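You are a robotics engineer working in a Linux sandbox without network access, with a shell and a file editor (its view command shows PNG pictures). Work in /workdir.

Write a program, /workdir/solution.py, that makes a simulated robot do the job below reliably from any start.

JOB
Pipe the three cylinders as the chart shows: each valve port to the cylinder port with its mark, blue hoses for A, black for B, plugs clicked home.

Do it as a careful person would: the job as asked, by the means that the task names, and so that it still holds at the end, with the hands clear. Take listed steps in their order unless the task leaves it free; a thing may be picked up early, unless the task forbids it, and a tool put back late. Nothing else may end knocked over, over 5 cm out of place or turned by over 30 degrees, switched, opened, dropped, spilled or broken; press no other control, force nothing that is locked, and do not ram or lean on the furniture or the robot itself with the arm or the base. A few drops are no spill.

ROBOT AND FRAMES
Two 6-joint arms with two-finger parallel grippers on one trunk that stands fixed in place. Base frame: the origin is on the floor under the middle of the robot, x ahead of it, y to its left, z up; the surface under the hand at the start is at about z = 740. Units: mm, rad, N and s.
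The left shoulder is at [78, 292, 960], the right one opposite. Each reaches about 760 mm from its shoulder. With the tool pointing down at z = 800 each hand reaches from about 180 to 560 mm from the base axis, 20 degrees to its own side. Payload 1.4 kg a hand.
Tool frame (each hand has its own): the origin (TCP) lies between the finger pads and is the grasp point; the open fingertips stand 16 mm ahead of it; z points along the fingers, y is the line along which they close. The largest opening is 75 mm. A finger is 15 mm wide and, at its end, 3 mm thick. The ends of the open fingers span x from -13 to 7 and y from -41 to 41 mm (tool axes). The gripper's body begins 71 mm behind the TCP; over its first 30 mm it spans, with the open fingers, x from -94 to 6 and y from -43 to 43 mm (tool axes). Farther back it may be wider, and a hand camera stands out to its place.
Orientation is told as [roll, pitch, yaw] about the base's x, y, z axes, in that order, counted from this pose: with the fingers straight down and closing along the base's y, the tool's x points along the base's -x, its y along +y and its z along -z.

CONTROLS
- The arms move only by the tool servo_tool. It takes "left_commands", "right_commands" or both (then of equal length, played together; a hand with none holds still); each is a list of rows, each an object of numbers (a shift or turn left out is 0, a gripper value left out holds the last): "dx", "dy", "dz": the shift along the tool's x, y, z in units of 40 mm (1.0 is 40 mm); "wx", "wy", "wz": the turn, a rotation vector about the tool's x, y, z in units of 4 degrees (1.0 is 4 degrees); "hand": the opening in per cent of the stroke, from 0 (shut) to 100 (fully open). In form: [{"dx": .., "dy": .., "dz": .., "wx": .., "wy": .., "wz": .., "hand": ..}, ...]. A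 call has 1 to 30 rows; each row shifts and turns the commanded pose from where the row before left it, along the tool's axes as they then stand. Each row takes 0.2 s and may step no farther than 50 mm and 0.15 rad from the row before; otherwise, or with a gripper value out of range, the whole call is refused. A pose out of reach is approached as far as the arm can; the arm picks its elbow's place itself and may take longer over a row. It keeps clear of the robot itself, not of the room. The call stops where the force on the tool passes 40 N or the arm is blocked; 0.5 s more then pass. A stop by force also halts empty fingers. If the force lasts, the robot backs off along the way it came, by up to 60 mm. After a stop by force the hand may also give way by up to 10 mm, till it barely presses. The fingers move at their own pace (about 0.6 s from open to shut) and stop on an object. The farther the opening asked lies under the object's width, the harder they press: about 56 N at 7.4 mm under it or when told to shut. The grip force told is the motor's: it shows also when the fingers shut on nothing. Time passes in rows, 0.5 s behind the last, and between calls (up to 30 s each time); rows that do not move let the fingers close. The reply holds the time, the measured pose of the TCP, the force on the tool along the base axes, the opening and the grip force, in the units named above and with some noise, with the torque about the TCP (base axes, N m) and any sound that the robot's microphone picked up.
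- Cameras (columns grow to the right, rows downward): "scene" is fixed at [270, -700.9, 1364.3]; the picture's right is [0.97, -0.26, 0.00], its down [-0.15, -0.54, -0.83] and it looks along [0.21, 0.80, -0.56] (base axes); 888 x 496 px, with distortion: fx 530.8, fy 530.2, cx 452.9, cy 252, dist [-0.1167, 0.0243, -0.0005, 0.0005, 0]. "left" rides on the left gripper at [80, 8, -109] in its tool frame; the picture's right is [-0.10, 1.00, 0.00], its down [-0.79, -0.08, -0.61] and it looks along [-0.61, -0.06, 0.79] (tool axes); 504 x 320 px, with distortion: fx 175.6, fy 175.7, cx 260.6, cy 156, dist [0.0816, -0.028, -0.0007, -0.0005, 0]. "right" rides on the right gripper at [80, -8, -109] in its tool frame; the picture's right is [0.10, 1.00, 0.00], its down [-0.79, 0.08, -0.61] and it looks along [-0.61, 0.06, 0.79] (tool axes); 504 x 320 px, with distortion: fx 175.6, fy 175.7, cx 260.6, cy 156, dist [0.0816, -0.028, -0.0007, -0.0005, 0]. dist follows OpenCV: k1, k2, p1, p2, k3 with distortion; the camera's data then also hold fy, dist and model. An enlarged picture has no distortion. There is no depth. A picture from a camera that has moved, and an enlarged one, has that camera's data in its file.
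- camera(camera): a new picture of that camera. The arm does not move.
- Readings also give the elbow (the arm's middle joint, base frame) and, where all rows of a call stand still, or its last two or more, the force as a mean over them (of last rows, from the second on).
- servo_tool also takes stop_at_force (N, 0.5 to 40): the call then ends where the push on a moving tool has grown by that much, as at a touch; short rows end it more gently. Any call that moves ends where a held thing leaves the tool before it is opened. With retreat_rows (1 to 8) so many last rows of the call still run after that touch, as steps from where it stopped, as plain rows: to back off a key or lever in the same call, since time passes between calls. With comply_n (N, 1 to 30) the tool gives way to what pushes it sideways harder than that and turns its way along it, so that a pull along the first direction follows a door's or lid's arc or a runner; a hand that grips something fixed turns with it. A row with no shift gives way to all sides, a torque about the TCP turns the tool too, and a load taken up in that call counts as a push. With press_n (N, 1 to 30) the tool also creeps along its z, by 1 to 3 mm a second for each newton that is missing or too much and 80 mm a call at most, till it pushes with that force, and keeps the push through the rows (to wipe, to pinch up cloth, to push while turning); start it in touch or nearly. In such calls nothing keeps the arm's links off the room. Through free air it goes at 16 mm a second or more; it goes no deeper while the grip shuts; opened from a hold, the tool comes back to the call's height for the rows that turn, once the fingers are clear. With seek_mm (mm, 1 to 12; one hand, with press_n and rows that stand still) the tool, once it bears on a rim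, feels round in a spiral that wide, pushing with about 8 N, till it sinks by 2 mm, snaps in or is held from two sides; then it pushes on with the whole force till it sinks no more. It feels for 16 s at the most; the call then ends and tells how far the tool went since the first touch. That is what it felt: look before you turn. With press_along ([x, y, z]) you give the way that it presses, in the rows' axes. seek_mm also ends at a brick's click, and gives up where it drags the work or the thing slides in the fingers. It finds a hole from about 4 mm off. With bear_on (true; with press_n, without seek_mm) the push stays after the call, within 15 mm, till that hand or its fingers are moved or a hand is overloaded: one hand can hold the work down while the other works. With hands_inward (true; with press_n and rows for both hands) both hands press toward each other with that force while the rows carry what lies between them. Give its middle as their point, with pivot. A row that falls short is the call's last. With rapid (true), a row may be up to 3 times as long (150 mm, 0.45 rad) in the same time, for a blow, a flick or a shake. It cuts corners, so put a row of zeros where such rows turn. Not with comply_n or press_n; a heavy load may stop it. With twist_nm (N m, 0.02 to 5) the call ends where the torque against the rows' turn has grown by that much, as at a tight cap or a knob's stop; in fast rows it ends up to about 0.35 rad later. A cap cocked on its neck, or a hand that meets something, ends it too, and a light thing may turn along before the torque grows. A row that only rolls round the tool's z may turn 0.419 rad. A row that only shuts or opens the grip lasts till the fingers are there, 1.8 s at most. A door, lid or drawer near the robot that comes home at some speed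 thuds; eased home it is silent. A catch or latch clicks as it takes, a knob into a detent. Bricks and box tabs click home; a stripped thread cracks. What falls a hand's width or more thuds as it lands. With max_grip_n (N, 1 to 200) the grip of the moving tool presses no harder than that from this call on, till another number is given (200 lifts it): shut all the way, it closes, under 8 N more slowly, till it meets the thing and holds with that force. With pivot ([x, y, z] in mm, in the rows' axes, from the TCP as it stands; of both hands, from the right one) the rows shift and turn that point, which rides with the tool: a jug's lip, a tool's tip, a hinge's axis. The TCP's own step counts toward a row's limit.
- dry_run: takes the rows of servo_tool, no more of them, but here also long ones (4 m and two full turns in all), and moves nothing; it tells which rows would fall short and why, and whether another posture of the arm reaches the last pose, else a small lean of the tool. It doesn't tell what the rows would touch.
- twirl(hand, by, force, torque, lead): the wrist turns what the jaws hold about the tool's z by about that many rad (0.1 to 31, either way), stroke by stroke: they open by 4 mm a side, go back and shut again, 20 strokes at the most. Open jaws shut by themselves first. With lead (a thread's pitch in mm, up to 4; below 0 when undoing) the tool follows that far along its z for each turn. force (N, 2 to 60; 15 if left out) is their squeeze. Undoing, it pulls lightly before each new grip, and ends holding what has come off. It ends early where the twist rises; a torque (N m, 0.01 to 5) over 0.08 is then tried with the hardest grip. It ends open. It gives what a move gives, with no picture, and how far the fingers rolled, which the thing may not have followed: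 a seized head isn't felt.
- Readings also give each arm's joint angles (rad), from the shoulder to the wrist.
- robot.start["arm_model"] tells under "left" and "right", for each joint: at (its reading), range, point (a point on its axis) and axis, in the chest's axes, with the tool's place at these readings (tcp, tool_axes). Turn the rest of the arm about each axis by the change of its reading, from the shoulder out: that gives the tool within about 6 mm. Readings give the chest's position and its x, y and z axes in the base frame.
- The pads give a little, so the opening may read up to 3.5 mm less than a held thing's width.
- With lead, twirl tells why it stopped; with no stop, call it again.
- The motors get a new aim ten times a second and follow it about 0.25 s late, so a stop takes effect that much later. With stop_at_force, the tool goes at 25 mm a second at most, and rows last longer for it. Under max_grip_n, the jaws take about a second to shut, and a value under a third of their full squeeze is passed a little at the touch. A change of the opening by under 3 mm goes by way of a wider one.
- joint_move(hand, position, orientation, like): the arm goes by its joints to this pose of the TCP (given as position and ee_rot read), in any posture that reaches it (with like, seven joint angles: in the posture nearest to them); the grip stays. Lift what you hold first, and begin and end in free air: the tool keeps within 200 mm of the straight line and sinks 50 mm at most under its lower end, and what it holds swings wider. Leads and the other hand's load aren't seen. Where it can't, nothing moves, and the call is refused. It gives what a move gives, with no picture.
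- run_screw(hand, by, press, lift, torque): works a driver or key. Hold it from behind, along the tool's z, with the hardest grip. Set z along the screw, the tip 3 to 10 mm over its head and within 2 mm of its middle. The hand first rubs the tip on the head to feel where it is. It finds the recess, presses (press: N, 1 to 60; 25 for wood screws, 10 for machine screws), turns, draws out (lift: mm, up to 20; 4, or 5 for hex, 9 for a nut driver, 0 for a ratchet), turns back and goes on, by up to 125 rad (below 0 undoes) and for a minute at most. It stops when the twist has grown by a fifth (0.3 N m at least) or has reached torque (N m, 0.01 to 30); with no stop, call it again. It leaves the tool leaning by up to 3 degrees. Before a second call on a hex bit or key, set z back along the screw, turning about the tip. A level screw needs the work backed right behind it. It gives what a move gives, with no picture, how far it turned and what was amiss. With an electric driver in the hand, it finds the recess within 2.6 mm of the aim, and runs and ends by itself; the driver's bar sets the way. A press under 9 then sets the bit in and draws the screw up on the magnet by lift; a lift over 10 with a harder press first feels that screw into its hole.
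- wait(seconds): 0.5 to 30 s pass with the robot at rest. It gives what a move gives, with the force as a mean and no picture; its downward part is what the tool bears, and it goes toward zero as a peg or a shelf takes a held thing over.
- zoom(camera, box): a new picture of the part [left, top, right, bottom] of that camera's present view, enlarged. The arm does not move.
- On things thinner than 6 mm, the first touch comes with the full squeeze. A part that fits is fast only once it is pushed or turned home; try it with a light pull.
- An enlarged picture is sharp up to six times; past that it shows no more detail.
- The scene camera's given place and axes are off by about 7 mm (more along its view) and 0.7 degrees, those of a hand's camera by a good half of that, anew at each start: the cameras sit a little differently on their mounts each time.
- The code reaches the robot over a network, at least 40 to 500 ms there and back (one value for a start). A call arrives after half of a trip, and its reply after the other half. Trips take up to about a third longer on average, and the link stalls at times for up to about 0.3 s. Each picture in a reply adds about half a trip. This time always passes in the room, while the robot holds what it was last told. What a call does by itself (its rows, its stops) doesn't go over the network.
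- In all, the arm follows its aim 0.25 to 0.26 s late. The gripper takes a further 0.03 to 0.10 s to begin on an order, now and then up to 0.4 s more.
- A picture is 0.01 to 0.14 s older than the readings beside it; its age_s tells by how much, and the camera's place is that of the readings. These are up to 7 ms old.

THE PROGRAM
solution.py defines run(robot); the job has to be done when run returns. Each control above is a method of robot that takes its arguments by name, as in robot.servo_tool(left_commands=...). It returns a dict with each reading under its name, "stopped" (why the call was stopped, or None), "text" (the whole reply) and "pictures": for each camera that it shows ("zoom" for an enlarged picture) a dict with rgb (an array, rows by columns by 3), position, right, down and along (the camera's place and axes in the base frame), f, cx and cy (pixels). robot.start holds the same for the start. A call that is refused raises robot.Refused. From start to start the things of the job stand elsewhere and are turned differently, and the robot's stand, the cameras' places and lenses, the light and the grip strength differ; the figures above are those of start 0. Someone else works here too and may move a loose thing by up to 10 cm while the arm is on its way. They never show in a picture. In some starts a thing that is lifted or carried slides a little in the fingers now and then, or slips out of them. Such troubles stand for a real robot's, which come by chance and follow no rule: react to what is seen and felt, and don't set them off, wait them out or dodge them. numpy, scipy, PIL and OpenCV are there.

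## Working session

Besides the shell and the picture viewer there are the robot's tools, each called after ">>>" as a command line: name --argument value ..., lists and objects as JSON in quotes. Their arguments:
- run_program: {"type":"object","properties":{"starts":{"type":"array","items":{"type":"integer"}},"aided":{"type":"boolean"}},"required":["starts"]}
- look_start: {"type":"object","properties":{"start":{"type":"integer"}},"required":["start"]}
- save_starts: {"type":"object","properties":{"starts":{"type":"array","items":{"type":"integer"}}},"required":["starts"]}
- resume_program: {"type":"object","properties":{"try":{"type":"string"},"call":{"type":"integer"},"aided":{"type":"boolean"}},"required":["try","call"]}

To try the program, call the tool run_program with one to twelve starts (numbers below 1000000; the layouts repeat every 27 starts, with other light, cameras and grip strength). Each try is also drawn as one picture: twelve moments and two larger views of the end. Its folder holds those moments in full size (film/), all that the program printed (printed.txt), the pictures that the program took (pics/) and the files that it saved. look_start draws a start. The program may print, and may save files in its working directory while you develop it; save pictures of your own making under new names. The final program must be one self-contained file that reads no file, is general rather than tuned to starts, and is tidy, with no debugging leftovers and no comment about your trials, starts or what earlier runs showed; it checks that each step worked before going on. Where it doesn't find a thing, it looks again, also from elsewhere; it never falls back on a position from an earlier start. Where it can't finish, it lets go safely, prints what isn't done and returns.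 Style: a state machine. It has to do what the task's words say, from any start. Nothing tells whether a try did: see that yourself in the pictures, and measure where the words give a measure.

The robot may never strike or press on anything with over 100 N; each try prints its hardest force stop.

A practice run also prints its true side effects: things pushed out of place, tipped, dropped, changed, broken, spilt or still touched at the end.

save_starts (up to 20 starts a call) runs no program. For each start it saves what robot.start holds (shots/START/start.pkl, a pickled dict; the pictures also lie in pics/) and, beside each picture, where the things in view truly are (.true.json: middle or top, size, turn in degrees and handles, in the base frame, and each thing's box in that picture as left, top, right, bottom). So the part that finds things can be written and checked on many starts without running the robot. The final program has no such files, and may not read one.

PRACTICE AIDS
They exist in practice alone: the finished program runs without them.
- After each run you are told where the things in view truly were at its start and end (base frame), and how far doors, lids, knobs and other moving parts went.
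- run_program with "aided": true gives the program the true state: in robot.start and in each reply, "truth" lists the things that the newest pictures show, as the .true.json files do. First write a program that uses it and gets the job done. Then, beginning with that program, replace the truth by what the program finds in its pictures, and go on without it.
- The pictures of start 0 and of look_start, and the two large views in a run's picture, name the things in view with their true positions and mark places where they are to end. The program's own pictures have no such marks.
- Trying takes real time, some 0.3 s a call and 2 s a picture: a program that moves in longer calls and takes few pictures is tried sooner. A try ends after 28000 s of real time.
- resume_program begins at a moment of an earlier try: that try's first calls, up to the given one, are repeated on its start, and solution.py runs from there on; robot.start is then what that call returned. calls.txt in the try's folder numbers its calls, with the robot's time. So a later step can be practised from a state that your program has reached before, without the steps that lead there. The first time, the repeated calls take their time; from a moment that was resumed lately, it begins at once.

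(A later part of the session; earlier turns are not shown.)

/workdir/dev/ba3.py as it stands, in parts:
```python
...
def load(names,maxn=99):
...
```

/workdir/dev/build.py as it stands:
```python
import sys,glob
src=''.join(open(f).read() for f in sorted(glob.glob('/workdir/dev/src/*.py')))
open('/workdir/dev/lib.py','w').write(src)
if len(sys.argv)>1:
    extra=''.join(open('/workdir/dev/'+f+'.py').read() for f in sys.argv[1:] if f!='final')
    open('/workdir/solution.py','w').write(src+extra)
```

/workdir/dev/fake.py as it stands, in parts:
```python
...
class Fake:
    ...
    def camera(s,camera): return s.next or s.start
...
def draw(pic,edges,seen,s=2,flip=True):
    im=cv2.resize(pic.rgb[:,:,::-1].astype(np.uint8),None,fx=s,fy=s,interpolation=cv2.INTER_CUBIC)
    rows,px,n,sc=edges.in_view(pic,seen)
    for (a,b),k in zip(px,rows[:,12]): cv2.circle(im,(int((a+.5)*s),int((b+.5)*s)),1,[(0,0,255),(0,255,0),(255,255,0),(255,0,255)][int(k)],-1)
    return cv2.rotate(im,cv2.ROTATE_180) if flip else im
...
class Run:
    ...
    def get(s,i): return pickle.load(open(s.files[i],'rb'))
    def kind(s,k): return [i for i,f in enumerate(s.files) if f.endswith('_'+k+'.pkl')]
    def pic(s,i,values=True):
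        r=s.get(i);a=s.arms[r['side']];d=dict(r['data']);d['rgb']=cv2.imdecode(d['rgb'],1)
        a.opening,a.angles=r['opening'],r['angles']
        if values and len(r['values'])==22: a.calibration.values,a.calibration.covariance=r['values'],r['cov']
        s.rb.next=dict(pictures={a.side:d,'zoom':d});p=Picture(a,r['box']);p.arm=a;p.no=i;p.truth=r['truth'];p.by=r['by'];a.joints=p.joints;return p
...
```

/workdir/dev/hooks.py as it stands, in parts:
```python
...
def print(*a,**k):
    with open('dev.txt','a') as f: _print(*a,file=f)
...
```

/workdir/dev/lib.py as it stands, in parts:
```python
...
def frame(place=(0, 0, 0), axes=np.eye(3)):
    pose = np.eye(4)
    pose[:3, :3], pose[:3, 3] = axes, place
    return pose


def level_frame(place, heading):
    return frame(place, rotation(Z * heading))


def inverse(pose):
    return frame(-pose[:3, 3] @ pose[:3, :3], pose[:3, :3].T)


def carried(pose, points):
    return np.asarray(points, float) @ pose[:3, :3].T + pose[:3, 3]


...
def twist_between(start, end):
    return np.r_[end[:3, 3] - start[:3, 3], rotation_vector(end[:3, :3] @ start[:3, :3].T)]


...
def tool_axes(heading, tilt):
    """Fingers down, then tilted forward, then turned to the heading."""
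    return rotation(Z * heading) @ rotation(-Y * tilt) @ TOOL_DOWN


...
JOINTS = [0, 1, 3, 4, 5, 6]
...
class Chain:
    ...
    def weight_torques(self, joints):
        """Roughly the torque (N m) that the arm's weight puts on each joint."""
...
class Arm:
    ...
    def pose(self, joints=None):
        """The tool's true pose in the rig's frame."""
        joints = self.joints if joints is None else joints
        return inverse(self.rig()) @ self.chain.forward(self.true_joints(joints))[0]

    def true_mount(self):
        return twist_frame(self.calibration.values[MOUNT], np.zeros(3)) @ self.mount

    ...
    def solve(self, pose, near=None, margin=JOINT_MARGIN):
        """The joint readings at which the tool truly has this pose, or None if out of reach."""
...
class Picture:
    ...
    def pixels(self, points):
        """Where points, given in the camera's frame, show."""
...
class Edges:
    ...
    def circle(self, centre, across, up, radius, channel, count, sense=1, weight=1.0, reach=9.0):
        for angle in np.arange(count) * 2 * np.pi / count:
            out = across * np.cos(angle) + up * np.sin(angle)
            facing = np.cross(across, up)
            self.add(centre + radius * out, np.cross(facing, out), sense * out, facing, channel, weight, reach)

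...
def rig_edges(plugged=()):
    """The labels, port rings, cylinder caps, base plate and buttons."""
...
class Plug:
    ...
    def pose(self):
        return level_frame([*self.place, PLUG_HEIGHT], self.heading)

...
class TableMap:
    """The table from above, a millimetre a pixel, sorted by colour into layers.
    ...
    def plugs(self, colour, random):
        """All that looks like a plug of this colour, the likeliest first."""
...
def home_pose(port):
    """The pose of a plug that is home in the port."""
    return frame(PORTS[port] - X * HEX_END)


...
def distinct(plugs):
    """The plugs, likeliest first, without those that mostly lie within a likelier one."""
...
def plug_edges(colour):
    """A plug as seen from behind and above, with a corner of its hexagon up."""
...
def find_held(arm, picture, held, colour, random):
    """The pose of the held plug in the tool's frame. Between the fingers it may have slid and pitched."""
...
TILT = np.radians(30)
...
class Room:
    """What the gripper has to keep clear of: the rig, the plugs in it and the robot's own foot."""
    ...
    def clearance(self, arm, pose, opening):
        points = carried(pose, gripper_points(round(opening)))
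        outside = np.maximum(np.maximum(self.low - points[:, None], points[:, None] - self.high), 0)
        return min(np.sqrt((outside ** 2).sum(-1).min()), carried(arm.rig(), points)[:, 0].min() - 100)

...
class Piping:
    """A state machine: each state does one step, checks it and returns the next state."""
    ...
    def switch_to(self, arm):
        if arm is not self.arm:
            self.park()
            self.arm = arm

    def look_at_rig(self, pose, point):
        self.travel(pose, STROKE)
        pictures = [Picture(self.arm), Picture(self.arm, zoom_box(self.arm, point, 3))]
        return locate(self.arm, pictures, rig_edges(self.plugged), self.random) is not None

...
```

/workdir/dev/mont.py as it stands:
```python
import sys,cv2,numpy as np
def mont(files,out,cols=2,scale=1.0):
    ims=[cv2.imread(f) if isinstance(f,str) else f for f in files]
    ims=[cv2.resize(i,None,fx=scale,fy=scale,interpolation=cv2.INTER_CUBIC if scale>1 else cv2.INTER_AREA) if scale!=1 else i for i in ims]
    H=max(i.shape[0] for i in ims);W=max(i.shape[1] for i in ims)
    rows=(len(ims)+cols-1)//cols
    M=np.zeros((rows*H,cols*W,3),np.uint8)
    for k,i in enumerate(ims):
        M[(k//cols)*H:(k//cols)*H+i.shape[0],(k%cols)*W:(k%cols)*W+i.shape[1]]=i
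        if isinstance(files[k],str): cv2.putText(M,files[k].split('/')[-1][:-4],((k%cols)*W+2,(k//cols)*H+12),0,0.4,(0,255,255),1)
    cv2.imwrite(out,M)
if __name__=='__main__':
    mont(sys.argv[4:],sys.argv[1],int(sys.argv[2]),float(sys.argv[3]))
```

```bash
cd /workdir/runs; grep -v "   loc" 017_start0/dev.txt | cut -c1-260; echo; grep -v "   loc" 017_start1/dev.txt | cut -c1-260
```

```text
PLAN 6s right blu(-102,-304,-93|0.88) sw 0 ln 0 gc 0.0 -> c3A None c 11
   links blu(-202,211,88|0.98)-blu(-219,-247,-91|0.91):35 blu(-143,178,86|0.94)-blu(-173,-279,-94|0.89):35 blu(-75,153,88|0.92)-blu(-102,-304,-93|0.88):26
pick call 43 pic 40
   steer 1 [ 0.1 -0.4 -0.8]
   gap 15.8
align call 50 pic 41
   held 41 [(58, 0.9), (58, 0.9), (58, 0.91)] [ 0.6  0.9 -4.8  5.9 -1.4 -0.3]
   steer 3 [-0.6 -0.4  0.1]
   push 6 [12.4 -0.3 -1.8] [-10.9, -2.1, -0.6] 15.8
   ! 61 servo_tool stopped in row 10 (right hand): the arm was blocked (hand on something outside); the commanded pose is now the measured one []
   extra 61 ['heard'] , 0.0001], [0.0, 1.0, 0.0], [-0.0001, 0.0, 1.0]]
heard: snap
stops so far: 1
stopped in row 10 (right hand): the arm was blocked (hand on something outside); the commanded pose is now the measured one
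   push 24 [21.5  0.  -1.6] [-0.7, -0.5, 0.7] 15.8
   push 2 [21.  -0.3 -2.3] [-10.8, -2.9, -1.1] 15.8
   push -6 [17.7  2.7 -2.9] [9.7, 2.2, -1.6] 15.8
   push 6 [21.4 -0.1 -1.6] [-9.0, -1.2, -2.7] 15.8
PLAN 5s left blu(-76,145,89|0.92) sw -12 ln -0 gc 8.2 -> v3A None c 8
   links blu(-203,211,88|0.97)-blu(-220,-246,-93|0.92):50 blu(-144,178,87|0.94)-blu(-174,-278,-96|0.90):47 blu(-76,145,89|0.92)-c3A:22 bla(-164,337,90|0.89)-bla(-230,-108,-115|0.87):35
pick call 77 pic 53
   steer 4 [-0.3 -0.5  0.2]
   gap 15.6
align call 86 pic 54
   held 54 [(58, 0.91), (58, 0.98), (58, 0.97)] [-1.5 -0.2 -2.  -5.4  1.   0.4]
   steer 1 [-0.7  0.3  0.3]
   push 6 [12.4  1.  -0.7] [-12.5, 4.6, -0.1] 16.0
   extra 95 ['heard'] 6]
left joints allow a turn about the tool's z of: [2.618, -1.396]
chest position: [-0.4, 0.0, 960.0]
chest axes: [[1.0, 0.0, 0.0005], [0.0, 1.0, 0.0], [-0.0005, 0.0, 1.0]]
heard: snap
stops so far: 1
   push 24 [24.4  5.2  2.2] [-28.8, 5.6, -0.2] 16.0
   push 2 [18.5  0.5 -1.1] [-5.9, 0.2, 2.8] 16.0
   push -6 [13.2 -5.3 -1.6] [10.6, -5.4, 0.1] 16.0
   push 6 [18.5  0.7 -0.7] [-14.1, 7.1, -1.0] 16.0
PLAN 5s left blu(-173,-280,-95|0.88) sw 0 ln 0 gc 0.0 -> v1A None c 15
   links blu(-202,211,88|0.97)-blu(-218,-248,-92|0.91):43 blu(-143,178,87|0.93)-blu(-173,-280,-95|0.88):45
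pick call 109 pic 66
pick: the plug is not where it was seen
recover call 111 pic 67
PLAN 6s left blu(-141,181,87|0.94) sw 0 ln 0 gc 0.0 -> c1A None c 17
   links blu(-200,214,88|0.98)-blu(-216,-244,-92|0.90):43 blu(-141,181,87|0.94)-blu(-170,-276,-95|0.89):46
pick call 118 pic 74
   steer 4 [ 0.3 -0.1  0.1]
   gap 15.8
align call 127 pic 75
   held 75 [(58, 0.97), (58, 0.95), (58, 0.88)] [-5.1 -0.2 -6.1 -4.1  0.1  1.6]
   steer 1 [-0.7  0.4 -0.4]
   push 6 [10.8  0.7 -0.4] [-12.9, -0.6, 0.8] 15.8
   ! 136 servo_tool stopped in row 10 (left hand): the arm was blocked (hand on something outside); the commanded pose is now the measured one []
   push 24 [17.5 -0.1  0.7] [-0.1, -0.9, -0.3] 15.8
   push 2 [16.3  0.6 -0.7] [-10.8, -0.8, -0.3] 15.8
   push -6 [14.3 -1.4 -1.1] [8.8, -0.9, -1.9] 15.8
   push 6 [17.   0.4  0. ] [-13.6, -0.1, -0.7] 15.8
Not done: no plug is home in valve 1A, valve 1B, valve 2A, valve 2B, valve 3B, cylinder 1B, cylinder 2A, cylinder 2B, cylinder 3B
END calls 145 real 350

PLAN 10s right bla(-85,278,87|0.84) sw 0 ln 0 gc 0.0 -> c1B None c 8
   links blu(-208,187,90|0.99)-blu(-210,-272,-91|0.92):35 blu(-129,79,95|0.97)-blu(-104,-379,-88|0.85):35 blu(-26,-332,-91|0.81)-blu(-24,124,89|0.63):26 bla(-191,346,93|0.91)-bla(-166,-111,-87|0.80):35 bla(-85,278,87|0.84)-bla(-106,-176,-89|0.76):35
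pick call 44 pic 40
pick: the plug is not where it was seen
recover call 46 pic 41
PLAN 7s right blu(-129,79,94|0.95) sw 0 ln 0 gc 0.0 -> v3A None c 10
   links blu(-207,187,89|0.99)-blu(-212,-272,-91|0.93):50 blu(-129,79,94|0.95)-blu(-106,-380,-88|0.88):50 bla(-190,345,93|0.90)-bla(-167,-111,-87|0.86):50
pick call 53 pic 48
   steer 1 [-0.4 -1.  -1. ]
   gap 16.1
align call 59 pic 49
   held 49 [(58, 0.84), (58, 0.84), (58, 0.78)] [ 0.2 -0.1 -2.2 -0.9 -0.1 -0.6]
   steer 1 [ 0.3 -0.2 -0.3]
   push 6 [ 9.7 -3.7  0.5] [-12.0, -2.5, 1.8] 16.1
   ! 68 servo_tool stopped in row 10 (right hand): the arm was blocked; the commanded pose is now the measured one []
   extra 68 ['heard'] 60.1]
chest axes: [[1.0, 0.0, 0.0001], [0.0, 1.0, 0.0], [-0.0001, 0.0, 1.0]]
heard: snap
stops so far: 1
stopped in row 10 (right hand): the arm was blocked; the commanded pose is now the measured one
   push 24 [15.6 -1.5  1.1] [-0.3, 3.9, 0.6] 16.1
   push 2 [15.2 -2.6  0.4] [-8.4, 1.2, 1.0] 16.1
   push -6 [11.6  1.5 -0.2] [8.3, 5.5, -2.4] 16.1
   push 6 [15.8 -4.   0.8] [-11.5, -1.1, -0.4] 16.1
PLAN none 1 ['blu(-209,189,90|1.00)', 'blu(-211,-269,-91|0.92)', 'bla(-193,347,93|0.89)', 'bla(-264,-250,-70|0.86)', 'bla(-86,281,87|0.86)', 'bla(-32,133,69|0.85)', 'bla(-46,244,91|0.82)', 'bla(-264,-192,69|0.82)', 'blu(-99,-391,-66|0.82)', 'bla(-262,336,-80|0
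PLAN 12s right blu(-105,-387,-67|0.92) sw 0 ln 0 gc 1.2 -> c3A None c 1
   links blu(-209,189,90|1.00)-blu(-215,-265,-91|0.94):50 blu(-105,-387,-67|0.92)-v3A:15 blu(-26,-328,-90|0.79)-blu(-38,93,-122|0.67):9 bla(-109,-173,-93|0.92)-bla(-86,281,87|0.86):35 bla(-193,347,93|0.89)-bla(-170,-106,-89|0.86):50 bla(-63,-208,-98|0.85)-bla(
pick call 90 pic 68
   steer 1 [-1.1 -0.3  0.7]
   gap 16.1
align call 96 pic 69
   held 69 [(58, 0.95), (58, 0.98), (58, 0.98)] [-0.2  0.1 -4.1  2.1 -0.  -0.3]
   steer 4 [0.1 0.3 1. ]
   push 6 [10.7 -0.8  0.1] [-10.8, -0.6, 0.8] 16.1
   ! 108 servo_tool stopped in row 10 (right hand): the arm was blocked; the commanded pose is now the measured one []
   extra 108 ['heard'] 60.1]
chest axes: [[1.0, 0.0001, 0.0], [-0.0001, 1.0, 0.0], [0.0, 0.0, 1.0]]
heard: snap
stops so far: 2
stopped in row 10 (right hand): the arm was blocked; the commanded pose is now the measured one
   push 24 [17.4 -1.5  1. ] [-1.0, 0.5, -1.6] 16.1
   push 2 [16.3 -2.3 -0.4] [-9.4, 0.3, -0.2] 16.1
   push -6 [14.2 -1.4 -0.4] [8.6, 2.0, -1.9] 16.1
   push 6 [17.2 -1.2  1.2] [-6.8, 0.1, -1.1] 16.1
PLAN 7s right blu(-28,-326,-91|0.77) sw 12 ln 22 gc 4.9 -> v1A None c 23
   links blu(-210,189,90|0.98)-blu(-212,-267,-90|0.92):50 blu(-28,-326,-91|0.77)-blu(-17,129,58|0.56):23 blu(-25,-49,73|0.59)-blu(-50,-219,165|0.57):8 bla(-194,348,93|0.90)-bla(-173,-107,-93|0.81):50
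pick call 123 pic 81
   steer 1 [-0.2 -0.6  0.3]
pick: the fingers shut to 14 mm, not on the plug alone
recover call 128 pic 82
PLAN 8s right blu(-26,-329,-82|0.84) sw 0 ln 22 gc 6.8 -> v1A None c 22
   links blu(-210,190,90|0.98)-blu(-212,-267,-90|0.92):50 blu(-26,-329,-82|0.84)-blu(-28,127,90|0.67):28 blu(-53,-215,158|0.60)-blu(-26,-49,71|0.58):17 bla(-194,349,92|0.91)-bla(-173,-106,-94|0.84):50
pick call 138 pic 89
   steer 4 [1.  0.9 1.1]
pick: the fingers shut to 14 mm, not on the plug alone
recover call 146 pic 90
PLAN 6s right bla(-194,349,92|0.90) sw 0 ln 0 gc 0.0 -> c1B None c 22
   links blu(-210,190,90|1.00)-blu(-213,-267,-90|0.93):50 blu(-26,-329,-83|0.83)-blu(-27,126,87|0.82):45 blu(-53,-218,165|0.60)-blu(-28,-48,71|0.58):23 bla(-194,349,92|0.90)-bla(-174,-106,-93|0.85):50
pick call 156 pic 97
pick: the plug is not where it was seen
finish: the right arm has no clear way
Not done: no plug is home in valve 1A, valve 1B, valve 2A, valve 2B, valve 3B, cylinder 1A, cylinder 1B, cylinder 2A, cylinder 2B, cylinder 3B
END calls 158 real 354
```

```bash
cd /workdir/dev; cat >> fake.py <<'E'
def up(p): return cv2.rotate(p.rgb[:,:,::-1].astype(np.uint8),cv2.ROTATE_180)
def label(im,t): im=np.ascontiguousarray(im);cv2.putText(im,str(t),(3,14),0,.5,(0,255,255),1);return im
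E
cat > t19.py <<'E'
from fake import *
ims=[];rnd=np.random.default_rng(0)
for n,ids in(('017_start0',(41,54,75)),('017_start1',(49,69))):
    R=Run(n)
    for i in ids:
        p=R.pic(i);r=R.get(i);a=p.arm;h=find_held(a,p,r['held'],r['colour'],rnd);p.hidden[:]=0
        ims.append(label(draw(p,plug_edges(r['colour']),inverse(a.true_mount())@h,1.5)[60:440,200:560],i))
        T=[x for x in r['truth'] if 'plug' in x['name'] and x['centre'][2]>770]
        P=level_frame(a.calibration.values[:3],a.calibration.values[3])@a.pose()@h
        print(i,carried(P,2.5*X),np.degrees(np.arcsin(P[2,0])).round(1),[(x['centre'],x['yaw'],x['tilt']) for x in T],'rig',a.calibration.values[:3],'tool',(inverse(r['held'])@h)[:3,3])
mont(ims,'/workdir/v/a.png',3,1)
ims=[]
for n,ids in(('017_start0',(40,66,74)),('017_start1',(40,81,97))):
    R=Run(n)
    for i in ids: ims.append(label(up(R.pic(i)),i))
mont(ims,'/workdir/v/b.png',3,.9)
E
python3 t19.py
```

```text
41 [ 453.53 -147.9   781.48] 0.7 [([446.0, -149.0, 788.0], -90.0, 90)] rig [516.84  51.16 736.62] tool [-1.03  0.8  -4.11]
54 [452.11 -10.34 786.35] -1.5 [([451.0, -7.0, 788.0], -89.0, 88), ([495.0, -150.0, 790.0], -90.0, 90)] rig [515.7   46.66 738.62] tool [-2.44 -0.05 -1.62]
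75 [448.48 247.39 780.69] 0.1 [([446.0, 251.0, 784.0], -89.0, 89), ([495.0, -7.0, 790.0], -90.0, 90), ([495.0, -150.0, 790.0], -90.0, 90)] rig [515.68  46.92 738.91] tool [-3.45 -0.48 -6.84]
49 [ 404.82 -147.54  790.52] 11.9 [([404.0, -158.0, 786.0], -90.0, 90)] rig [467.33 -89.64 740.38] tool [0.81 0.11 0.98]
69 [ 406.42 -290.56  785.27] 0.2 [([445.0, -157.0, 790.0], -89.0, 89), ([404.0, -303.0, 786.0], -90.0, 90)] rig [467.38 -89.78 740.54] tool [ 1.09  0.12 -4.64]
```

View /workdir/v/a.png

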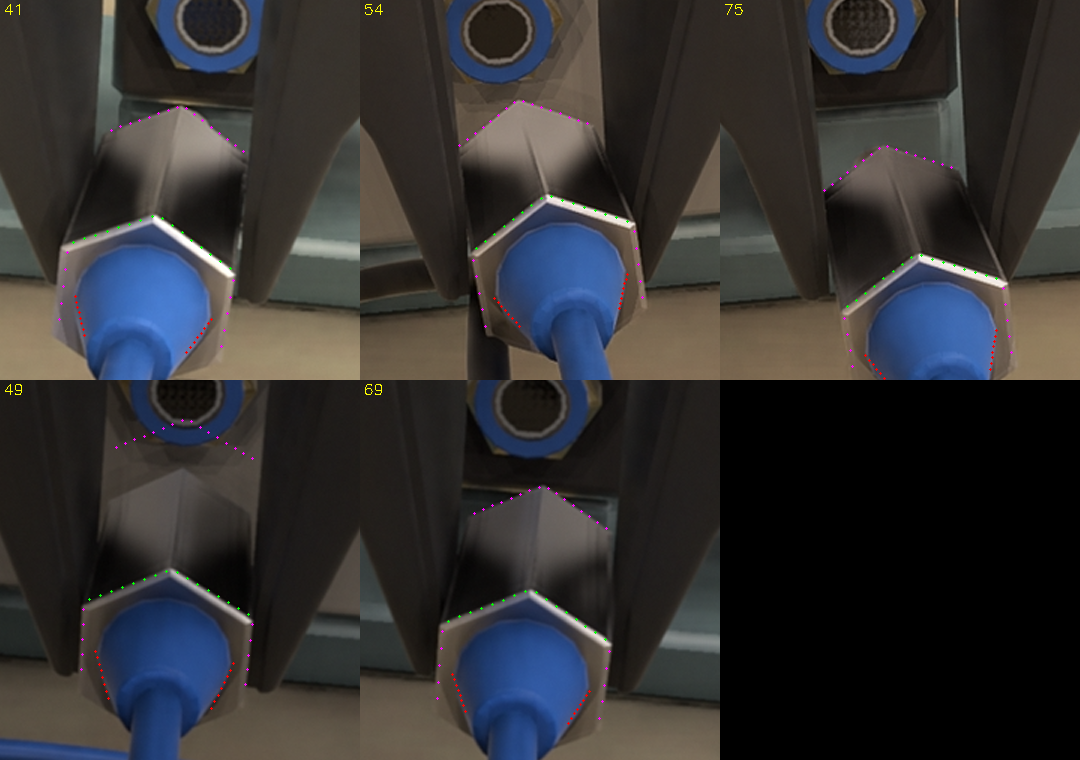

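View /workdir/v/b.png

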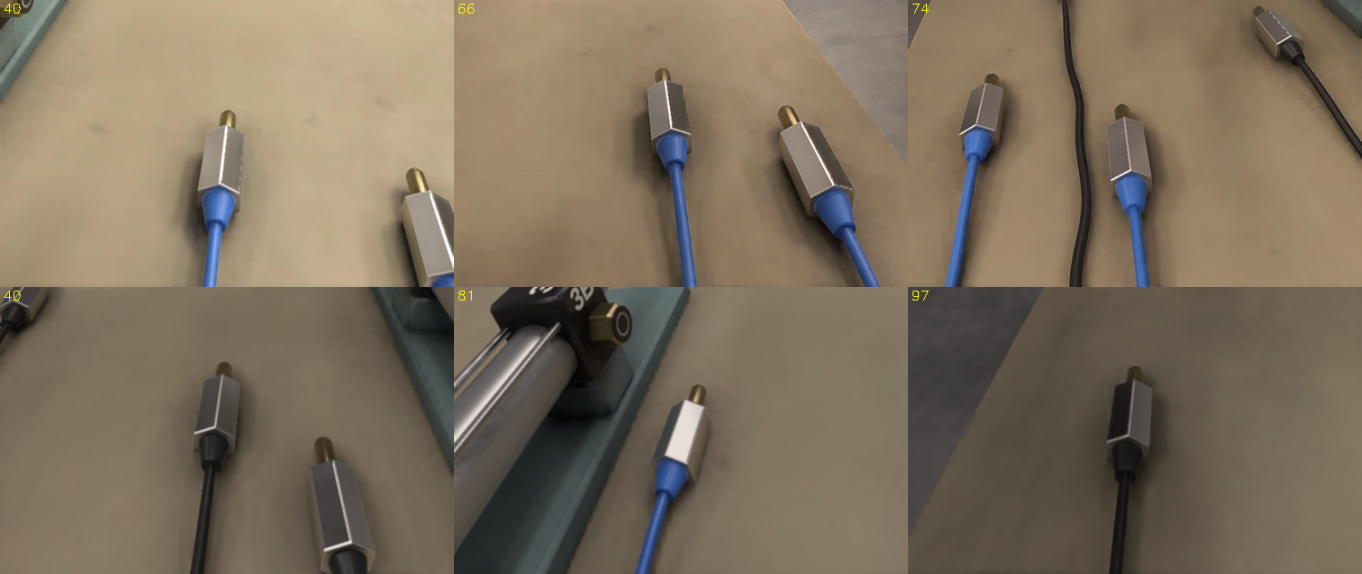

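```bash
cd /workdir/dev; cat > t20.py <<'E'
from fake import *
ims=[];rnd=np.random.default_rng(0)
for n in('017_start0','017_start1'):
    R=Run(n);MV=pickle.load(open(R.dir+'/moves.pkl','rb'))
    for i in R.kind('pic'):
        r=R.get(i)
        if r['by']=='confirm':
            p=R.pic(i);p.hidden[:]=0;ims.append(label(draw(p,plug_edges('blue'),inverse(p.arm.camera())@home_pose(r['port']),1.5)[40:440,150:610],i))
        if r['by']=='pick':
            p=R.pic(i);a=p.arm;c=a.camera();G=level_frame(a.calibration.values[:3],a.calibration.values[3])
            aim=carried(a.pose(),[0,0,0]);m=[m for m in MV if m['call']>r['call'] and m['by']=='pick' ][:1]
            g=carried(a.pose()@r['held'] if r['held'] is not None else a.pose(),[0,0,0])
            M=TableMap([(p,c)],aim[:2]-70,aim[:2]+70);P=distinct(M.plugs(r['colour'],rnd))
            print(n,i,r['colour'],aim,[(np.round(q.place),round(np.degrees(q.heading)),round(q.score,2)) for q in P[:2]],'grip z',a.pose(m[0]['q'])[:3,3] if m else None)
mont(ims,'/workdir/v/a.png',3,1)
E
python3 t20.py
```

```text
017_start0 40 blue [-101.47 -298.32  105.92] [(array([-101., -301.]), -93, np.float32(0.88)), (array([-114., -268.]), 133, np.float32(0.37))] grip z [-103.15 -295.99   15.25]
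017_start0 53 blue [-83.27 136.38 103.18] [(array([-74., 150.]), 88, np.float32(0.93)), (array([-143.,  182.]), 86, np.float32(0.76))] grip z [-80.16 143.99  16.1 ]
017_start0 66 blue [-171.5  -275.22  105.4 ] [(array([-221., -267.]), -90, np.float32(0.91)), (array([-172., -304.]), -94, np.float32(0.85))] grip z [-150.86  178.29   18.9 ]
017_start0 74 blue [-142.39  174.54  100.65] [(array([-144.,  183.]), 86, np.float32(0.92)), (array([-204.,  215.]), 88, np.float32(0.76))] grip z [-151.15  178.22   18.75]
017_start1 40 black [-81.09 271.01 109.79] [(array([-87., 293.]), 87, np.float32(0.87)), (array([-45., 255.]), 92, np.float32(0.76))] grip z [-128.08   79.76   17.55]
017_start1 48 blue [-124.73   74.5   104.1 ] [(array([-129.,   87.]), 92, np.float32(0.94)), (array([-125.,   46.]), -79, np.float32(0.51))] grip z [-127.9    80.47   17.54]
017_start1 68 blue [-108.29 -381.23  105.31] [(array([-102., -388.]), -67, np.float32(0.92)), (array([-113., -349.]), 98, np.float32(0.53))] grip z [-102.28 -383.18   15.38]
017_start1 81 blue [ -70.83 -325.46  101.74] [(array([ -30., -328.]), -91, np.float32(0.9)), (array([ -17., -293.]), 46, np.float32(0.42))] grip z [ -31.28 -325.03   20.4 ]
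017_start1 89 blue [ -62.66 -327.02  103.29] [(array([ -27., -331.]), -82, np.float32(0.9)), (array([ -27., -291.]), 77, np.float32(0.46))] grip z [ -31.08 -328.83   20.43]
017_start1 97 black [-191.06  343.83  110.24] [(array([-196.,  362.]), 93, np.float32(0.87)), (array([-190.,  320.]), -75, np.float32(0.6))] grip z None
```

View /workdir/v/a.png

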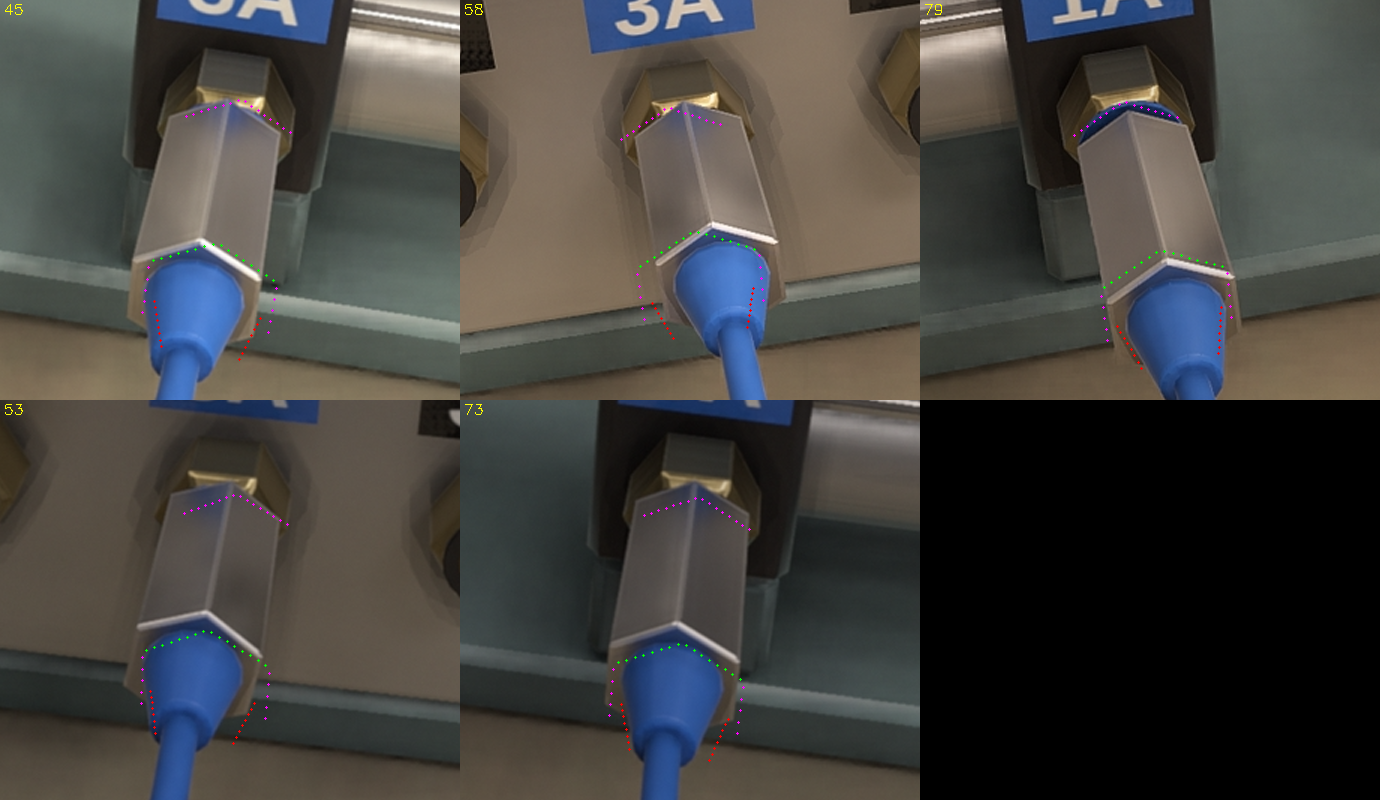

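```bash
cd /workdir/dev; cat > r2.py <<'E'

def survey(s):
    for arm in s.arms[::-1]:
        s.switch_to(arm);g=arm.sign
        for x,y,z,h in((-130,330,110,-70),(-200,200,110,-80),(-120,60,110,-90),(-130,-100,110,-80),(-110,-230,110,-80),(-200,-180,110,-65),(-100,-60,110,0),(-170,-40,110,-30),(-160,120,110,40),(-120,250,110,70),(-190,300,110,60),(-100,344,90,0),(-220,100,110,0),(-60,100,90,0)):
            pose=frame((x,g*y,z),tool_axes(np.radians(g*h),TILT))
            if arm.solve(pose) is None or Room(()).clearance(arm,pose,75)<10: print('unreach',x,y,h);continue
            print(x,y,h)
            try: s.look_at_rig(pose,[0,np.clip(g*y+np.sin(np.radians(g*h))*90,-344,344),50])
            except Trouble as t: print(t)
    return None
Piping.survey=survey
E
python3 build.py hooks r2
```

```text
(no output)
```

>>> run_program --starts '[0,1,4]'

```text
start 0: the program ran to its end; ended at 166 s after 119 calls; force stops 0; side effects: none; picture: runs/018_start0/film.png
truly, at the start (base frame, mm): blue air hose middle [307.0, 34.0, 743.0]; blue hose plug middle [314.0, 262.0, 748.0], turned -2.0 degrees; blue hose plug middle [299.0, -195.0, 748.0], turned 178.0 degrees; black air hose middle [342.0, 159.0, 743.0]; black hose plug middle [354.0, 387.0, 748.0], turned 0.0 degrees; black hose plug middle [287.0, -59.0, 748.0], turned 155.0 degrees; blue air hose middle [361.0, 1.0, 743.0]; blue hose plug middle [374.0, 230.0, 748.0], turned -4.0 degrees; blue hose plug middle [345.0, -227.0, 748.0], turned 176.0 degrees; black air hose middle [420.0, 103.0, 743.0]; black hose plug middle [434.0, 331.0, 748.0], turned -4.0 degrees; black hose plug middle [406.0, -125.0, 748.0], turned 176.0 degrees; blue air hose middle [430.0, -23.0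, 743.0]; blue hose plug middle [443.0, 205.0, 748.0], turned -3.0 degrees; blue hose plug middle [417.0, -251.0, 748.0], turned 177.0 degrees; black air hose middle [470.0, 67.0, 743.0]
truly, at the end (base frame, mm): blue air hose middle [307.0, 34.0, 743.0]; blue hose plug middle [299.0, -195.0, 748.0], turned 178.0 degrees; black air hose middle [342.0, 159.0, 743.0]; black hose plug middle [354.0, 387.0, 748.0], turned 0.0 degrees; black hose plug middle [287.0, -59.0, 748.0], turned 155.0 degrees; blue air hose middle [361.0, 1.0, 743.0]; blue hose plug middle [374.0, 230.0, 748.0], turned -4.0 degrees; blue hose plug middle [345.0, -227.0, 748.0], turned 176.0 degrees; black air hose middle [420.0, 103.0, 743.0]; black hose plug middle [434.0, 331.0, 748.0], turned -4.0 degrees; black hose plug middle [406.0, -125.0, 748.0], turned 176.0 degrees; blue air hose middle [430.0, -23.0, 743.0]; blue hose plug middle [443.0, 205.0, 748.0], turned -3.0 degrees; blue hose plug middle [417.0, -251.0, 748.0], turned 177.0 degrees; black air hose middle [470.0, 67.0, 743.0]; black hose plug middle [469.0, 295.0, 748.0], turned 0.0 degrees
0 plugged

start 1: the program ran to its end; ended at 151 s after 107 calls; force stops 0; side effects: none; picture: runs/018_start1/film.png
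truly, at the start (base frame, mm): blue air hose middle [255.0, -138.0, 743.0]; blue hose plug middle [257.0, 90.0, 748.0], turned -1.0 degrees; blue hose plug middle [253.0, -367.0, 748.0], turned 179.0 degrees; black air hose middle [286.0, 19.0, 743.0]; black hose plug middle [274.0, 248.0, 748.0], turned 3.0 degrees; black hose plug middle [298.0, -209.0, 748.0], turned -177.0 degrees; blue air hose middle [346.0, -244.0, 743.0]; blue hose plug middle [336.0, -16.0, 748.0], turned 3.0 degrees; blue hose plug middle [357.0, -472.0, 748.0], turned -177.0 degrees; black air hose middle [369.0, -47.0, 743.0]; black hose plug middle [380.0, 181.0, 748.0], turned -3.0 degrees; black hose plug middle [359.0, -275.0, 748.0], turned 179.0 degrees; blue air hose middle [438.0, -198.0, 743.0]; blue hose plug middle [440.0, 30.0, 748.0], turned 0.0 degrees; blue hose plug middle [437.0, -427.0, 748.0], turned 180.0 degrees; black air hose middle [421.0, -83.0, 743.0]
truly, at the end (base frame, mm): blue air hose middle [255.0, -138.0, 743.0]; blue hose plug middle [253.0, -367.0, 748.0], turned 179.0 degrees; black air hose middle [286.0, 19.0, 743.0]; black hose plug middle [274.0, 248.0, 748.0], turned 3.0 degrees; black hose plug middle [298.0, -209.0, 748.0], turned -177.0 degrees; blue air hose middle [346.0, -244.0, 743.0]; blue hose plug middle [336.0, -16.0, 748.0], turned 3.0 degrees; blue hose plug middle [357.0, -472.0, 748.0], turned -177.0 degrees; black air hose middle [369.0, -47.0, 743.0]; black hose plug middle [380.0, 181.0, 748.0], turned -3.0 degrees; black hose plug middle [359.0, -275.0, 748.0], turned 179.0 degrees; blue air hose middle [438.0, -198.0, 743.0]; blue hose plug middle [440.0, 30.0, 748.0], turned 0.0 degrees; blue hose plug middle [437.0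, -427.0, 748.0], turned 180.0 degrees; black air hose middle [421.0, -83.0, 743.0]; black hose plug middle [421.0, 145.0, 748.0], turned 2.0 degrees
0 plugged

start 4: the program ran to its end; ended at 133 s after 101 calls; force stops 0; side effects: none; picture: runs/018_start4/film.png
truly, at the start (base frame, mm): blue air hose middle [254.0, -239.0, 743.0]; blue hose plug middle [247.0, -11.0, 748.0], turned 2.0 degrees; blue hose plug middle [260.0, -468.0, 748.0], turned -178.0 degrees; black air hose middle [283.0, -55.0, 743.0]; black hose plug middle [319.0, 170.0, 748.0], turned -9.0 degrees; black hose plug middle [230.0, -277.0, 748.0], turned 159.0 degrees; blue air hose middle [431.0, -264.0, 743.0]; blue hose plug middle [439.0, -36.0, 748.0], turned -2.0 degrees; blue hose plug middle [423.0, -492.0, 748.0], turned 178.0 degrees; black air hose middle [360.0, -108.0, 744.0]; black hose plug middle [373.0, 111.0, 748.0], turned -23.0 degrees; black hose plug middle [362.0, -328.0, 748.0], turned 161.0 degrees; blue air hose middle [359.0, -201.0, 743.0]; blue hose plug middle [385.0, 23.0, 748.0], turned 7.0 degrees; blue hose plug middle [334.0, -427.0, 748.0], turned 178.0 degrees; black air hose middle [424.0, -50.0, 743.0]
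truly, at the end (base frame, mm): blue air hose middle [254.0, -239.0, 743.0]; blue hose plug middle [247.0, -11.0, 748.0], turned 2.0 degrees; blue hose plug middle [260.0, -468.0, 748.0], turned -178.0 degrees; black air hose middle [283.0, -55.0, 743.0]; black hose plug middle [319.0, 170.0, 748.0], turned -9.0 degrees; black hose plug middle [230.0, -277.0, 748.0], turned 159.0 degrees; blue air hose middle [431.0, -264.0, 743.0]; blue hose plug middle [439.0, -36.0, 748.0], turned -2.0 degrees; blue hose plug middle [423.0, -492.0, 748.0], turned 178.0 degrees; black air hose middle [360.0, -108.0, 744.0]; black hose plug middle [373.0, 111.0, 748.0], turned -23.0 degrees; black hose plug middle [362.0, -328.0, 748.0], turned 161.0 degrees; blue air hose middle [359.0, -201.0, 743.0]; blue hose plug middle [385.0, 23.0, 748.0], turned 7.0 degrees; blue hose plug middle [334.0, -427.0, 748.0], turned 178.0 degrees; black air hose middle [424.0, -50.0, 743.0]
0 plugged
```

```bash
cd /workdir/runs; cut -c1-120 018_start0/dev.txt | tr '\n' ' ' | sed 's/   loc \[[0-9, ]*\]/\n/g' | head -40
```

```text
 right (597, 0.8) [-29.2 -73.8   0.2   0.2  -1.2   2.7] 
 right (415, 0.8) [-0.3 -0.9  0.4  0.1 -0.3  0.1] 
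 right (145, 0.71) [-0.9  2.7  1.2  0.5  0.6 -0.5] 
 right (542, 0.86) [ 0.9 -2.1  0.7 -0.5 -0.1 -0.5] 
 right (644, 0.89) [ 1.6 -2.3 -1.2 -0.4 -0.1 -0.2] 
 left (788, 0.85) [ 2.   3.3 -2.5  0.2  1.1  1.2] 
 left (441, 0.85) [ 2.8 -4.2 -1.2 -0.6  0.1 -0.3] 
 left (144, 0.73) [-0.8 -2.7  0.4 -0.5  0.2  0.2] 
 left (584, 0.87) [-0.   0.1  1.6  0.5 -0.2  0.3] 
 left (661, 0.91) [ 0.2  1.6 -0.8  0.3 -0.1  0.1] -130 330 -70 
 left (325, 0.77) [-1.7  1.8 -1.2 -0.6 -0.6 -0. ] -200 200 -80 
 left (335, 0.9) [-0.  -0.7  0.1 -0.   0.3  0. ] -120 60 -90 
 left (424, 0.89) [-0.1 -0.1  0.6  0.3 -0.1  0.1] -130 -100 -80 
 left (266, 0.81) [ 0.4  0.9 -0.6  0.3 -0.1 -0. ] -110 -230 -80 
 left (132, 0.68) [ 1.5 -0.2 -2.5  0.4 -0.2 -0. ] -200 -180 -65 
 left (168, 0.81) [ 0.3 -0.1 -1.   0.6  0.1 -0. ] -100 -60 0 
 left (502, 0.89) [-1.5  0.7  0.6  0.1 -0.1 -0.4] -170 -40 -30 
 left (442, 0.87) [ 0.4 -0.2  0.1  0.4  0.1  0.3] -160 120 40 
 left (405, 0.87) [-1.5 -0.4  0.1  0.1 -0.1 -0.2] -120 250 70 
 left (139, 0.81) [ 0.7  0.6 -0.  -0.1 -0.2  0. ] -190 300 60 
 left (119, 0.74) [ 1.3  0.1  0.2 -0.3  0.1  0. ] -100 344 0 
 left (268, 0.86) [ 0.2 -1.9 -0.1 -0.4 -0.1  0. ] -220 100 0 
 left (326, 0.89) [-0.4  0.7  1.2  0.2  0.1  0.1] -60 100 0 
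 left (434, 0.94) [-0.7 -0.6  0.2  0.  -0.2 -0.1] -130 330 -70 
 right (334, 0.78) [ 0.8  1.2 -0.8  0.7 -0.  -0.2] -200 200 -80 
 right (307, 0.79) [ 0.  -1.   1.  -0.3  0.2 -0. ] -120 60 -90 
 right (410, 0.86) [-0.4 -0.8  0.8 -0.3 -0.1 -0.3] -130 -100 -80 
 right (267, 0.85) [ 0.1 -0.8 -1.4 -0.3 -0.4  0. ] unreach -110 -230 -80 -200 -180 -65 
 right (183, 0.73) [ 1.2  0.3 -0.8 -0.3 -0.  -0.1] -100 -60 0 
 right (506, 0.9) [-1.7  0.4  0.5 -0.1 -0.1  0.2] -170 -40 -30 
 right (404, 0.86) [ 0.5 -0.3 -0.4 -0.4  0.2 -0.2] -160 120 40 
 right (367, 0.85) [-1.3 -0.2 -0.1 -0.2  0.   0.1] -120 250 70 
 right (127, 0.8) [ 1.1 -0.7 -0.   0.2 -0.4  0.1] -190 300 60 
 right (116, 0.78) [ 0.3 -0.1  0.5  0.1  0.   0. ] -100 344 0 
 right (212, 0.84) [ 0.   0.9  0.6  0.3 -0.1  0.1] -220 100 0 
 right (337, 0.85) [-0.2 -1.   0.9 -0.4  0.1 -0.2] -60 100 0 
 right (393, 0.89) [-1.   0.1  0.2  0.1 -0.2  0.1] Not done: no plug is home in valve 1A, valve 1B, valve 2A, valve 2B, valve 3A, valve 3B, cylinder 1A, cylinder 1B, cylin END calls 119 real 172 
```

```bash
cd /workdir/dev; grep "   loc" ../runs/017_start0/dev.txt | tail -9; python3 - <<'E'
from fake import *
for n,i,m in(('017_start0',66,'018_start0'),('017_start1',40,'018_start1'),('017_start1',97,'018_start1')):
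    R=Run(n);p=R.pic(i);a=p.arm;c=a.camera();v=a.calibration.values
    R2=Run(m);j=[k for k in R2.kind('pic') if R2.get(k)['side']==a.side][-1];v2=R2.get(j)['values']
    print(np.degrees(p.joints),np.degrees(np.array(R.get(i)['angles'])[JOINTS]));print(v[:4],np.degrees(v[4:16]));print(v2[:4],np.degrees(v2[4:16]))
    a.calibration.values=v2;print(twist_between(c,a.camera())*[1,1,1,57,57,57], R.get(i)['box'],{k:R.get(i)['data'][k] for k in('f','cx','cy','age_s')})
    print([(x['centre']) for x in p.truth if 'plug' in x['name']])
E
```

```text
   loc [27, 28] left (587, 0.88) [-0.1  0.2  1.6  0.5 -0.2  0.2]
   loc [30, 31] left (660, 0.91) [ 0.4  1.9 -0.7  0.3 -0.1  0.1]
   loc [33, 34, 35, 36, 37, 38] left (523, 0.92) [ 0.3 -2.3 -1.1  0.5  0.   0.2]
   loc [42, 43, 41] right (379, 0.87) [-1.8 -1.   1.4 -0.   0.1  0.1]
   loc [46, 47, 48, 49, 50, 51] left (505, 0.93) [-0.6 -0.7 -0.8  0.2 -0.1  0.1]
   loc [55, 56, 54] left (403, 0.89) [-0.6 -0.5  0.   0.3  0.  -0.2]
   loc [59, 60, 61, 62, 63, 64] left (511, 0.89) [-0.3 -1.  -1.   0.2 -0.   0.1]
   loc [67, 68, 69, 70, 71, 72] left (504, 0.9) [-1.5 -1.8 -0.6 -0.   0.2 -0.2]
   loc [76, 77, 75] left (361, 0.82) [-0.3 -0.3  0.3 -0.2  0.1 -0.1]
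[ 60.3   70.87  24.99  54.76  73.55 -31.47] [ 60.28  71.68  23.49  55.58  73.63 -31.4 ]
[515.65  46.83 738.74   0.  ] [-0.34 -1.13  0.85  2.11 -0.25  0.8   0.    0.05  0.08  0.28  2.27 -0.  ]
[515.73  46.06 738.28   0.  ] [-0.5  -1.54  0.64  2.45 -0.48  0.55  0.    0.08  0.06  0.49  2.14 -0.  ]
[ 2.2   1.29 -0.33  0.06  0.1  -0.08] [161.33  10.63 341.33 124.92] {'f': 502.2, 'cx': 277.7, 'cy': 404.1, 'age_s': 0.029}
[[314.0, 262.0, 748.0], [299.0, -195.0, 748.0], [354.0, 387.0, 748.0], [287.0, -59.0, 748.0], [374.0, 230.0, 748.0], [345.0, -227.0, 748.0], [504.0, 138.0, 748.0], [427.0, -160.0, 748.0], [495.0, -7.0, 790.0], [495.0, -150.0, 790.0]]
[ 56.97  53.18  57.21  31.92  78.08 -24.85] [ 57.01  53.23  57.12  32.03  78.21 -24.81]
[467.66 -89.62 740.02  -0.  ] [ 0.   -0.79  0.48  9.57 -2.49 -1.5   0.    0.02  0.08  0.46  1.7  -0.  ]
[469.11 -89.25 738.65  -0.  ] [ 0.02 -1.62  0.65 10.   -2.2  -1.45  0.    0.1   0.07  0.47  2.54  0.  ]
[ 0.56 -0.59 -2.74 -0.74  0.37  0.03] [174.65   5.71 354.65 119.99] {'f': 502.7, 'cx': 242.5, 'cy': 418.0, 'age_s': 0.028}
[[257.0, 90.0, 748.0], [253.0, -367.0, 748.0], [274.0, 248.0, 748.0], [298.0, -209.0, 748.0], [336.0, -16.0, 748.0], [357.0, -472.0, 748.0], [380.0, 181.0, 748.0], [359.0, -275.0, 748.0], [440.0, 30.0, 748.0], [437.0, -427.0, 748.0]]
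[ 70.82  58.89  46.77  34.94  82.03 -16.9 ] [ 70.87  59.01  46.58  35.12  82.1  -16.79]
[467.32 -89.53 740.53   0.  ] [-0.03 -0.64  0.51  9.28 -2.75 -1.66  0.    0.01  0.06  0.56  1.62 -0.  ]
[469.11 -89.25 738.65  -0.  ] [ 0.02 -1.62  0.65 10.   -2.2  -1.45  0.    0.1   0.07  0.47  2.54  0.  ]
[ 0.76 -1.02 -2.95 -0.9   0.29  0.03] [173.08   4.45 353.08 118.73] {'f': 502.4, 'cx': 245.3, 'cy': 420.6, 'age_s': 0.043}
[[257.0, 90.0, 748.0], [253.0, -367.0, 748.0], [274.0, 248.0, 748.0], [293.0, -209.0, 748.0], [445.0, -157.0, 790.0], [446.0, -300.0, 790.0], [380.0, 181.0, 748.0], [359.0, -275.0, 748.0], [440.0, 26.0, 748.0], [440.0, -430.0, 748.0]]
```

```bash
cd /workdir/runs; cut -c1-120 018_start1/dev.txt | tr '\n' ' ' | sed 's/   loc \[[0-9, ]*\]/\n/g' | tail -13; cd ../dev; python3 - <<'E'
from fake import *
R=Run('017_start1');ims=[]
for i,Y0 in((40,279.5),(97,346.5)):
    p=R.pic(i);a=p.arm;c=a.camera();r=R.get(i)
    print(c[:3,3],c[:3,2],a.pose()[:3,3]);print([(x['centre'],x['box']) for x in p.truth if 'plug' in x['name'] and 'box' in x])
    G=level_frame((466.5,-101,740),0)
    for x in p.truth:
        if 'plug' in x['name']: print(x['centre'],p.pixels(carried(inverse(c)@inverse(G),x['centre'])))
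    print(r['data'].keys(),r['data'].get('dist'),p.middle,p.focal)
E
```

```text
 left (412, 0.93) [ 1.2  2.  -0.1 -0.1 -0.2  0. ] -130 330 -70 
 right (331, 0.76) [ 0.2  1.4  0.5 -0.4  0.2  0.2] -200 200 -80 
 right (268, 0.75) [-0.2 -1.  -0.4 -0.2  0.3 -0.2] -120 60 -90 
 right (385, 0.84) [-0.2 -0.6  0.   0.4 -0.1 -0.3] -130 -100 -80 
 right (200, 0.81) [-0.1  0.8 -1.8  0.1  0.4 -0.1] -110 -230 -80 
 right (126, 0.67) [ 6.8  1.  -3.5 -0.1  0.8  0.3] -200 -180 -65 
 right (168, 0.69) [ 0.9  2.4  0.5 -0.4  1.2 -0.2] -100 -60 0 
 right (501, 0.85) [-1.   1.2  0.4 -0.2  0.2  0.5] unreach -170 -40 -30 -160 120 40 
 right (384, 0.79) [-0.8 -0.2  0.3  0.   0.3  0.4] -120 250 70 
 right (136, 0.73) [ 0.5 -0.6 -0.3 -0.1 -0.   0.1] -190 300 60 
 right (106, 0.75) [ 0.1 -0.5 -0.9 -0.3  0.7  0.2] -100 344 0 
 right (213, 0.76) [-0.6  0.5  1.  -0.3  0.1  0.2] unreach -220 100 0 -60 100 0 
 right (359, 0.89) [ 0.2 -2.   0.8  0.  -0.  -0.1] Not done: no plug is home in valve 1A, valve 1B, valve 2A, valve 2B, valve 3A, valve 3B, cylinder 1A, cylinder 1B, cylin END calls 107 real 157 [-86.03 150.14 158.5 ] [-0.    0.93 -0.37] [-81.09 271.01 109.79]
[]
[257.0, 90.0, 748.0] [ 941.8  -201.23]
[253.0, -367.0, 748.0] [  74354.48 -143136.44]
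[274.0, 248.0, 748.0] [471.66 295.54]
[298.0, -209.0, 748.0] [  49658.88 -115119.36]
[336.0, -16.0, 748.0] [ 28004.02 -80331.65]
[357.0, -472.0, 748.0] [  23599.68 -166208.68]
[380.0, 181.0, 748.0] [259.06 162.98]
[359.0, -275.0, 748.0] [  19948.56 -129476.53]
[440.0, 30.0, 748.0] [ -413.63 -1563.75]
[437.0, -427.0, 748.0] [ -17132.97 -160463.47]
dict_keys(['position', 'right', 'down', 'along', 'f', 'cx', 'cy', 'age_s', 'rgb']) None [242.  417.5] [502.7 502.7]
[-184.95  222.53  158.23] [-0.09  0.93 -0.37] [-191.06  343.83  110.24]
[]
[257.0, 90.0, 748.0] [  894.06 -2198.29]
[253.0, -367.0, 748.0] [  47369.36 -156867.67]
[274.0, 248.0, 748.0] [249.39 150.6 ]
[293.0, -209.0, 748.0] [  18228.9  -130134.55]
[445.0, -157.0, 790.0] [ -61754.23 -108531.69]
[446.0, -300.0, 790.0] [ -53912.28 -134539.31]
[380.0, 181.0, 748.0] [-226.72 -207.26]
[359.0, -275.0, 748.0] [ -10798.97 -145331.03]
[440.0, 26.0, 748.0] [-68703.21 -94636.47]
[440.0, -430.0, 748.0] [ -42108.24 -177414.53]
dict_keys(['position', 'right', 'down', 'along', 'f', 'cx', 'cy', 'age_s', 'rgb']) None [244.8 420.1] [502.4 502.4]
```

```bash
cd /workdir/dev; python3 - <<'E'
from fake import *
R=Run('018_start1');ims=[]
T=[(257,90),(253,-367),(274,248),(298,-209),(336,-16),(357,-472),(380,181),(359,-275),(440,30),(437,-427),(421,145)]
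G=level_frame((466.5,-101,740),0)
for i in R.kind('loc'):
    l=R.get(i);p=R.pic(l['nos'][0]);a=p.arm;c=a.camera()
    if a.side=='right' and c[1,3]>60 and c[1,2]>.5:
        im=draw(p,rig_edges(),inverse(c),2.5,False)
        for t in T:
            u=(p.pixels(carried(inverse(c)@inverse(G),[*t,748]))+.5)*2.5
            if abs(u).max()<2000: cv2.circle(im,(int(u[0]),int(u[1])),3,(0,255,255),-1)
        ims.append(cv2.rotate(im,cv2.ROTATE_180)[300:]);print(np.degrees(p.joints),a.chain.weight_torques(p.joints))
p=Run('017_start1').pic(40);print(np.degrees(p.joints),a.chain.weight_torques(p.joints))
mont(ims,'/workdir/v/a.png',1,1)
E
```

```text
[ 57.62  39.58  80.79  20.5   81.3  -18.05] [ 0.   11.14  5.94  1.08  0.05  0.  ]
[ 67.1   22.26 109.16   9.08  93.05   3.43] [ 0.    8.67  5.58  1.09 -0.02  0.  ]
[ 56.97  53.18  57.21  31.92  78.08 -24.85] [ 0.   12.62  6.09  1.05  0.07  0.  ]
```

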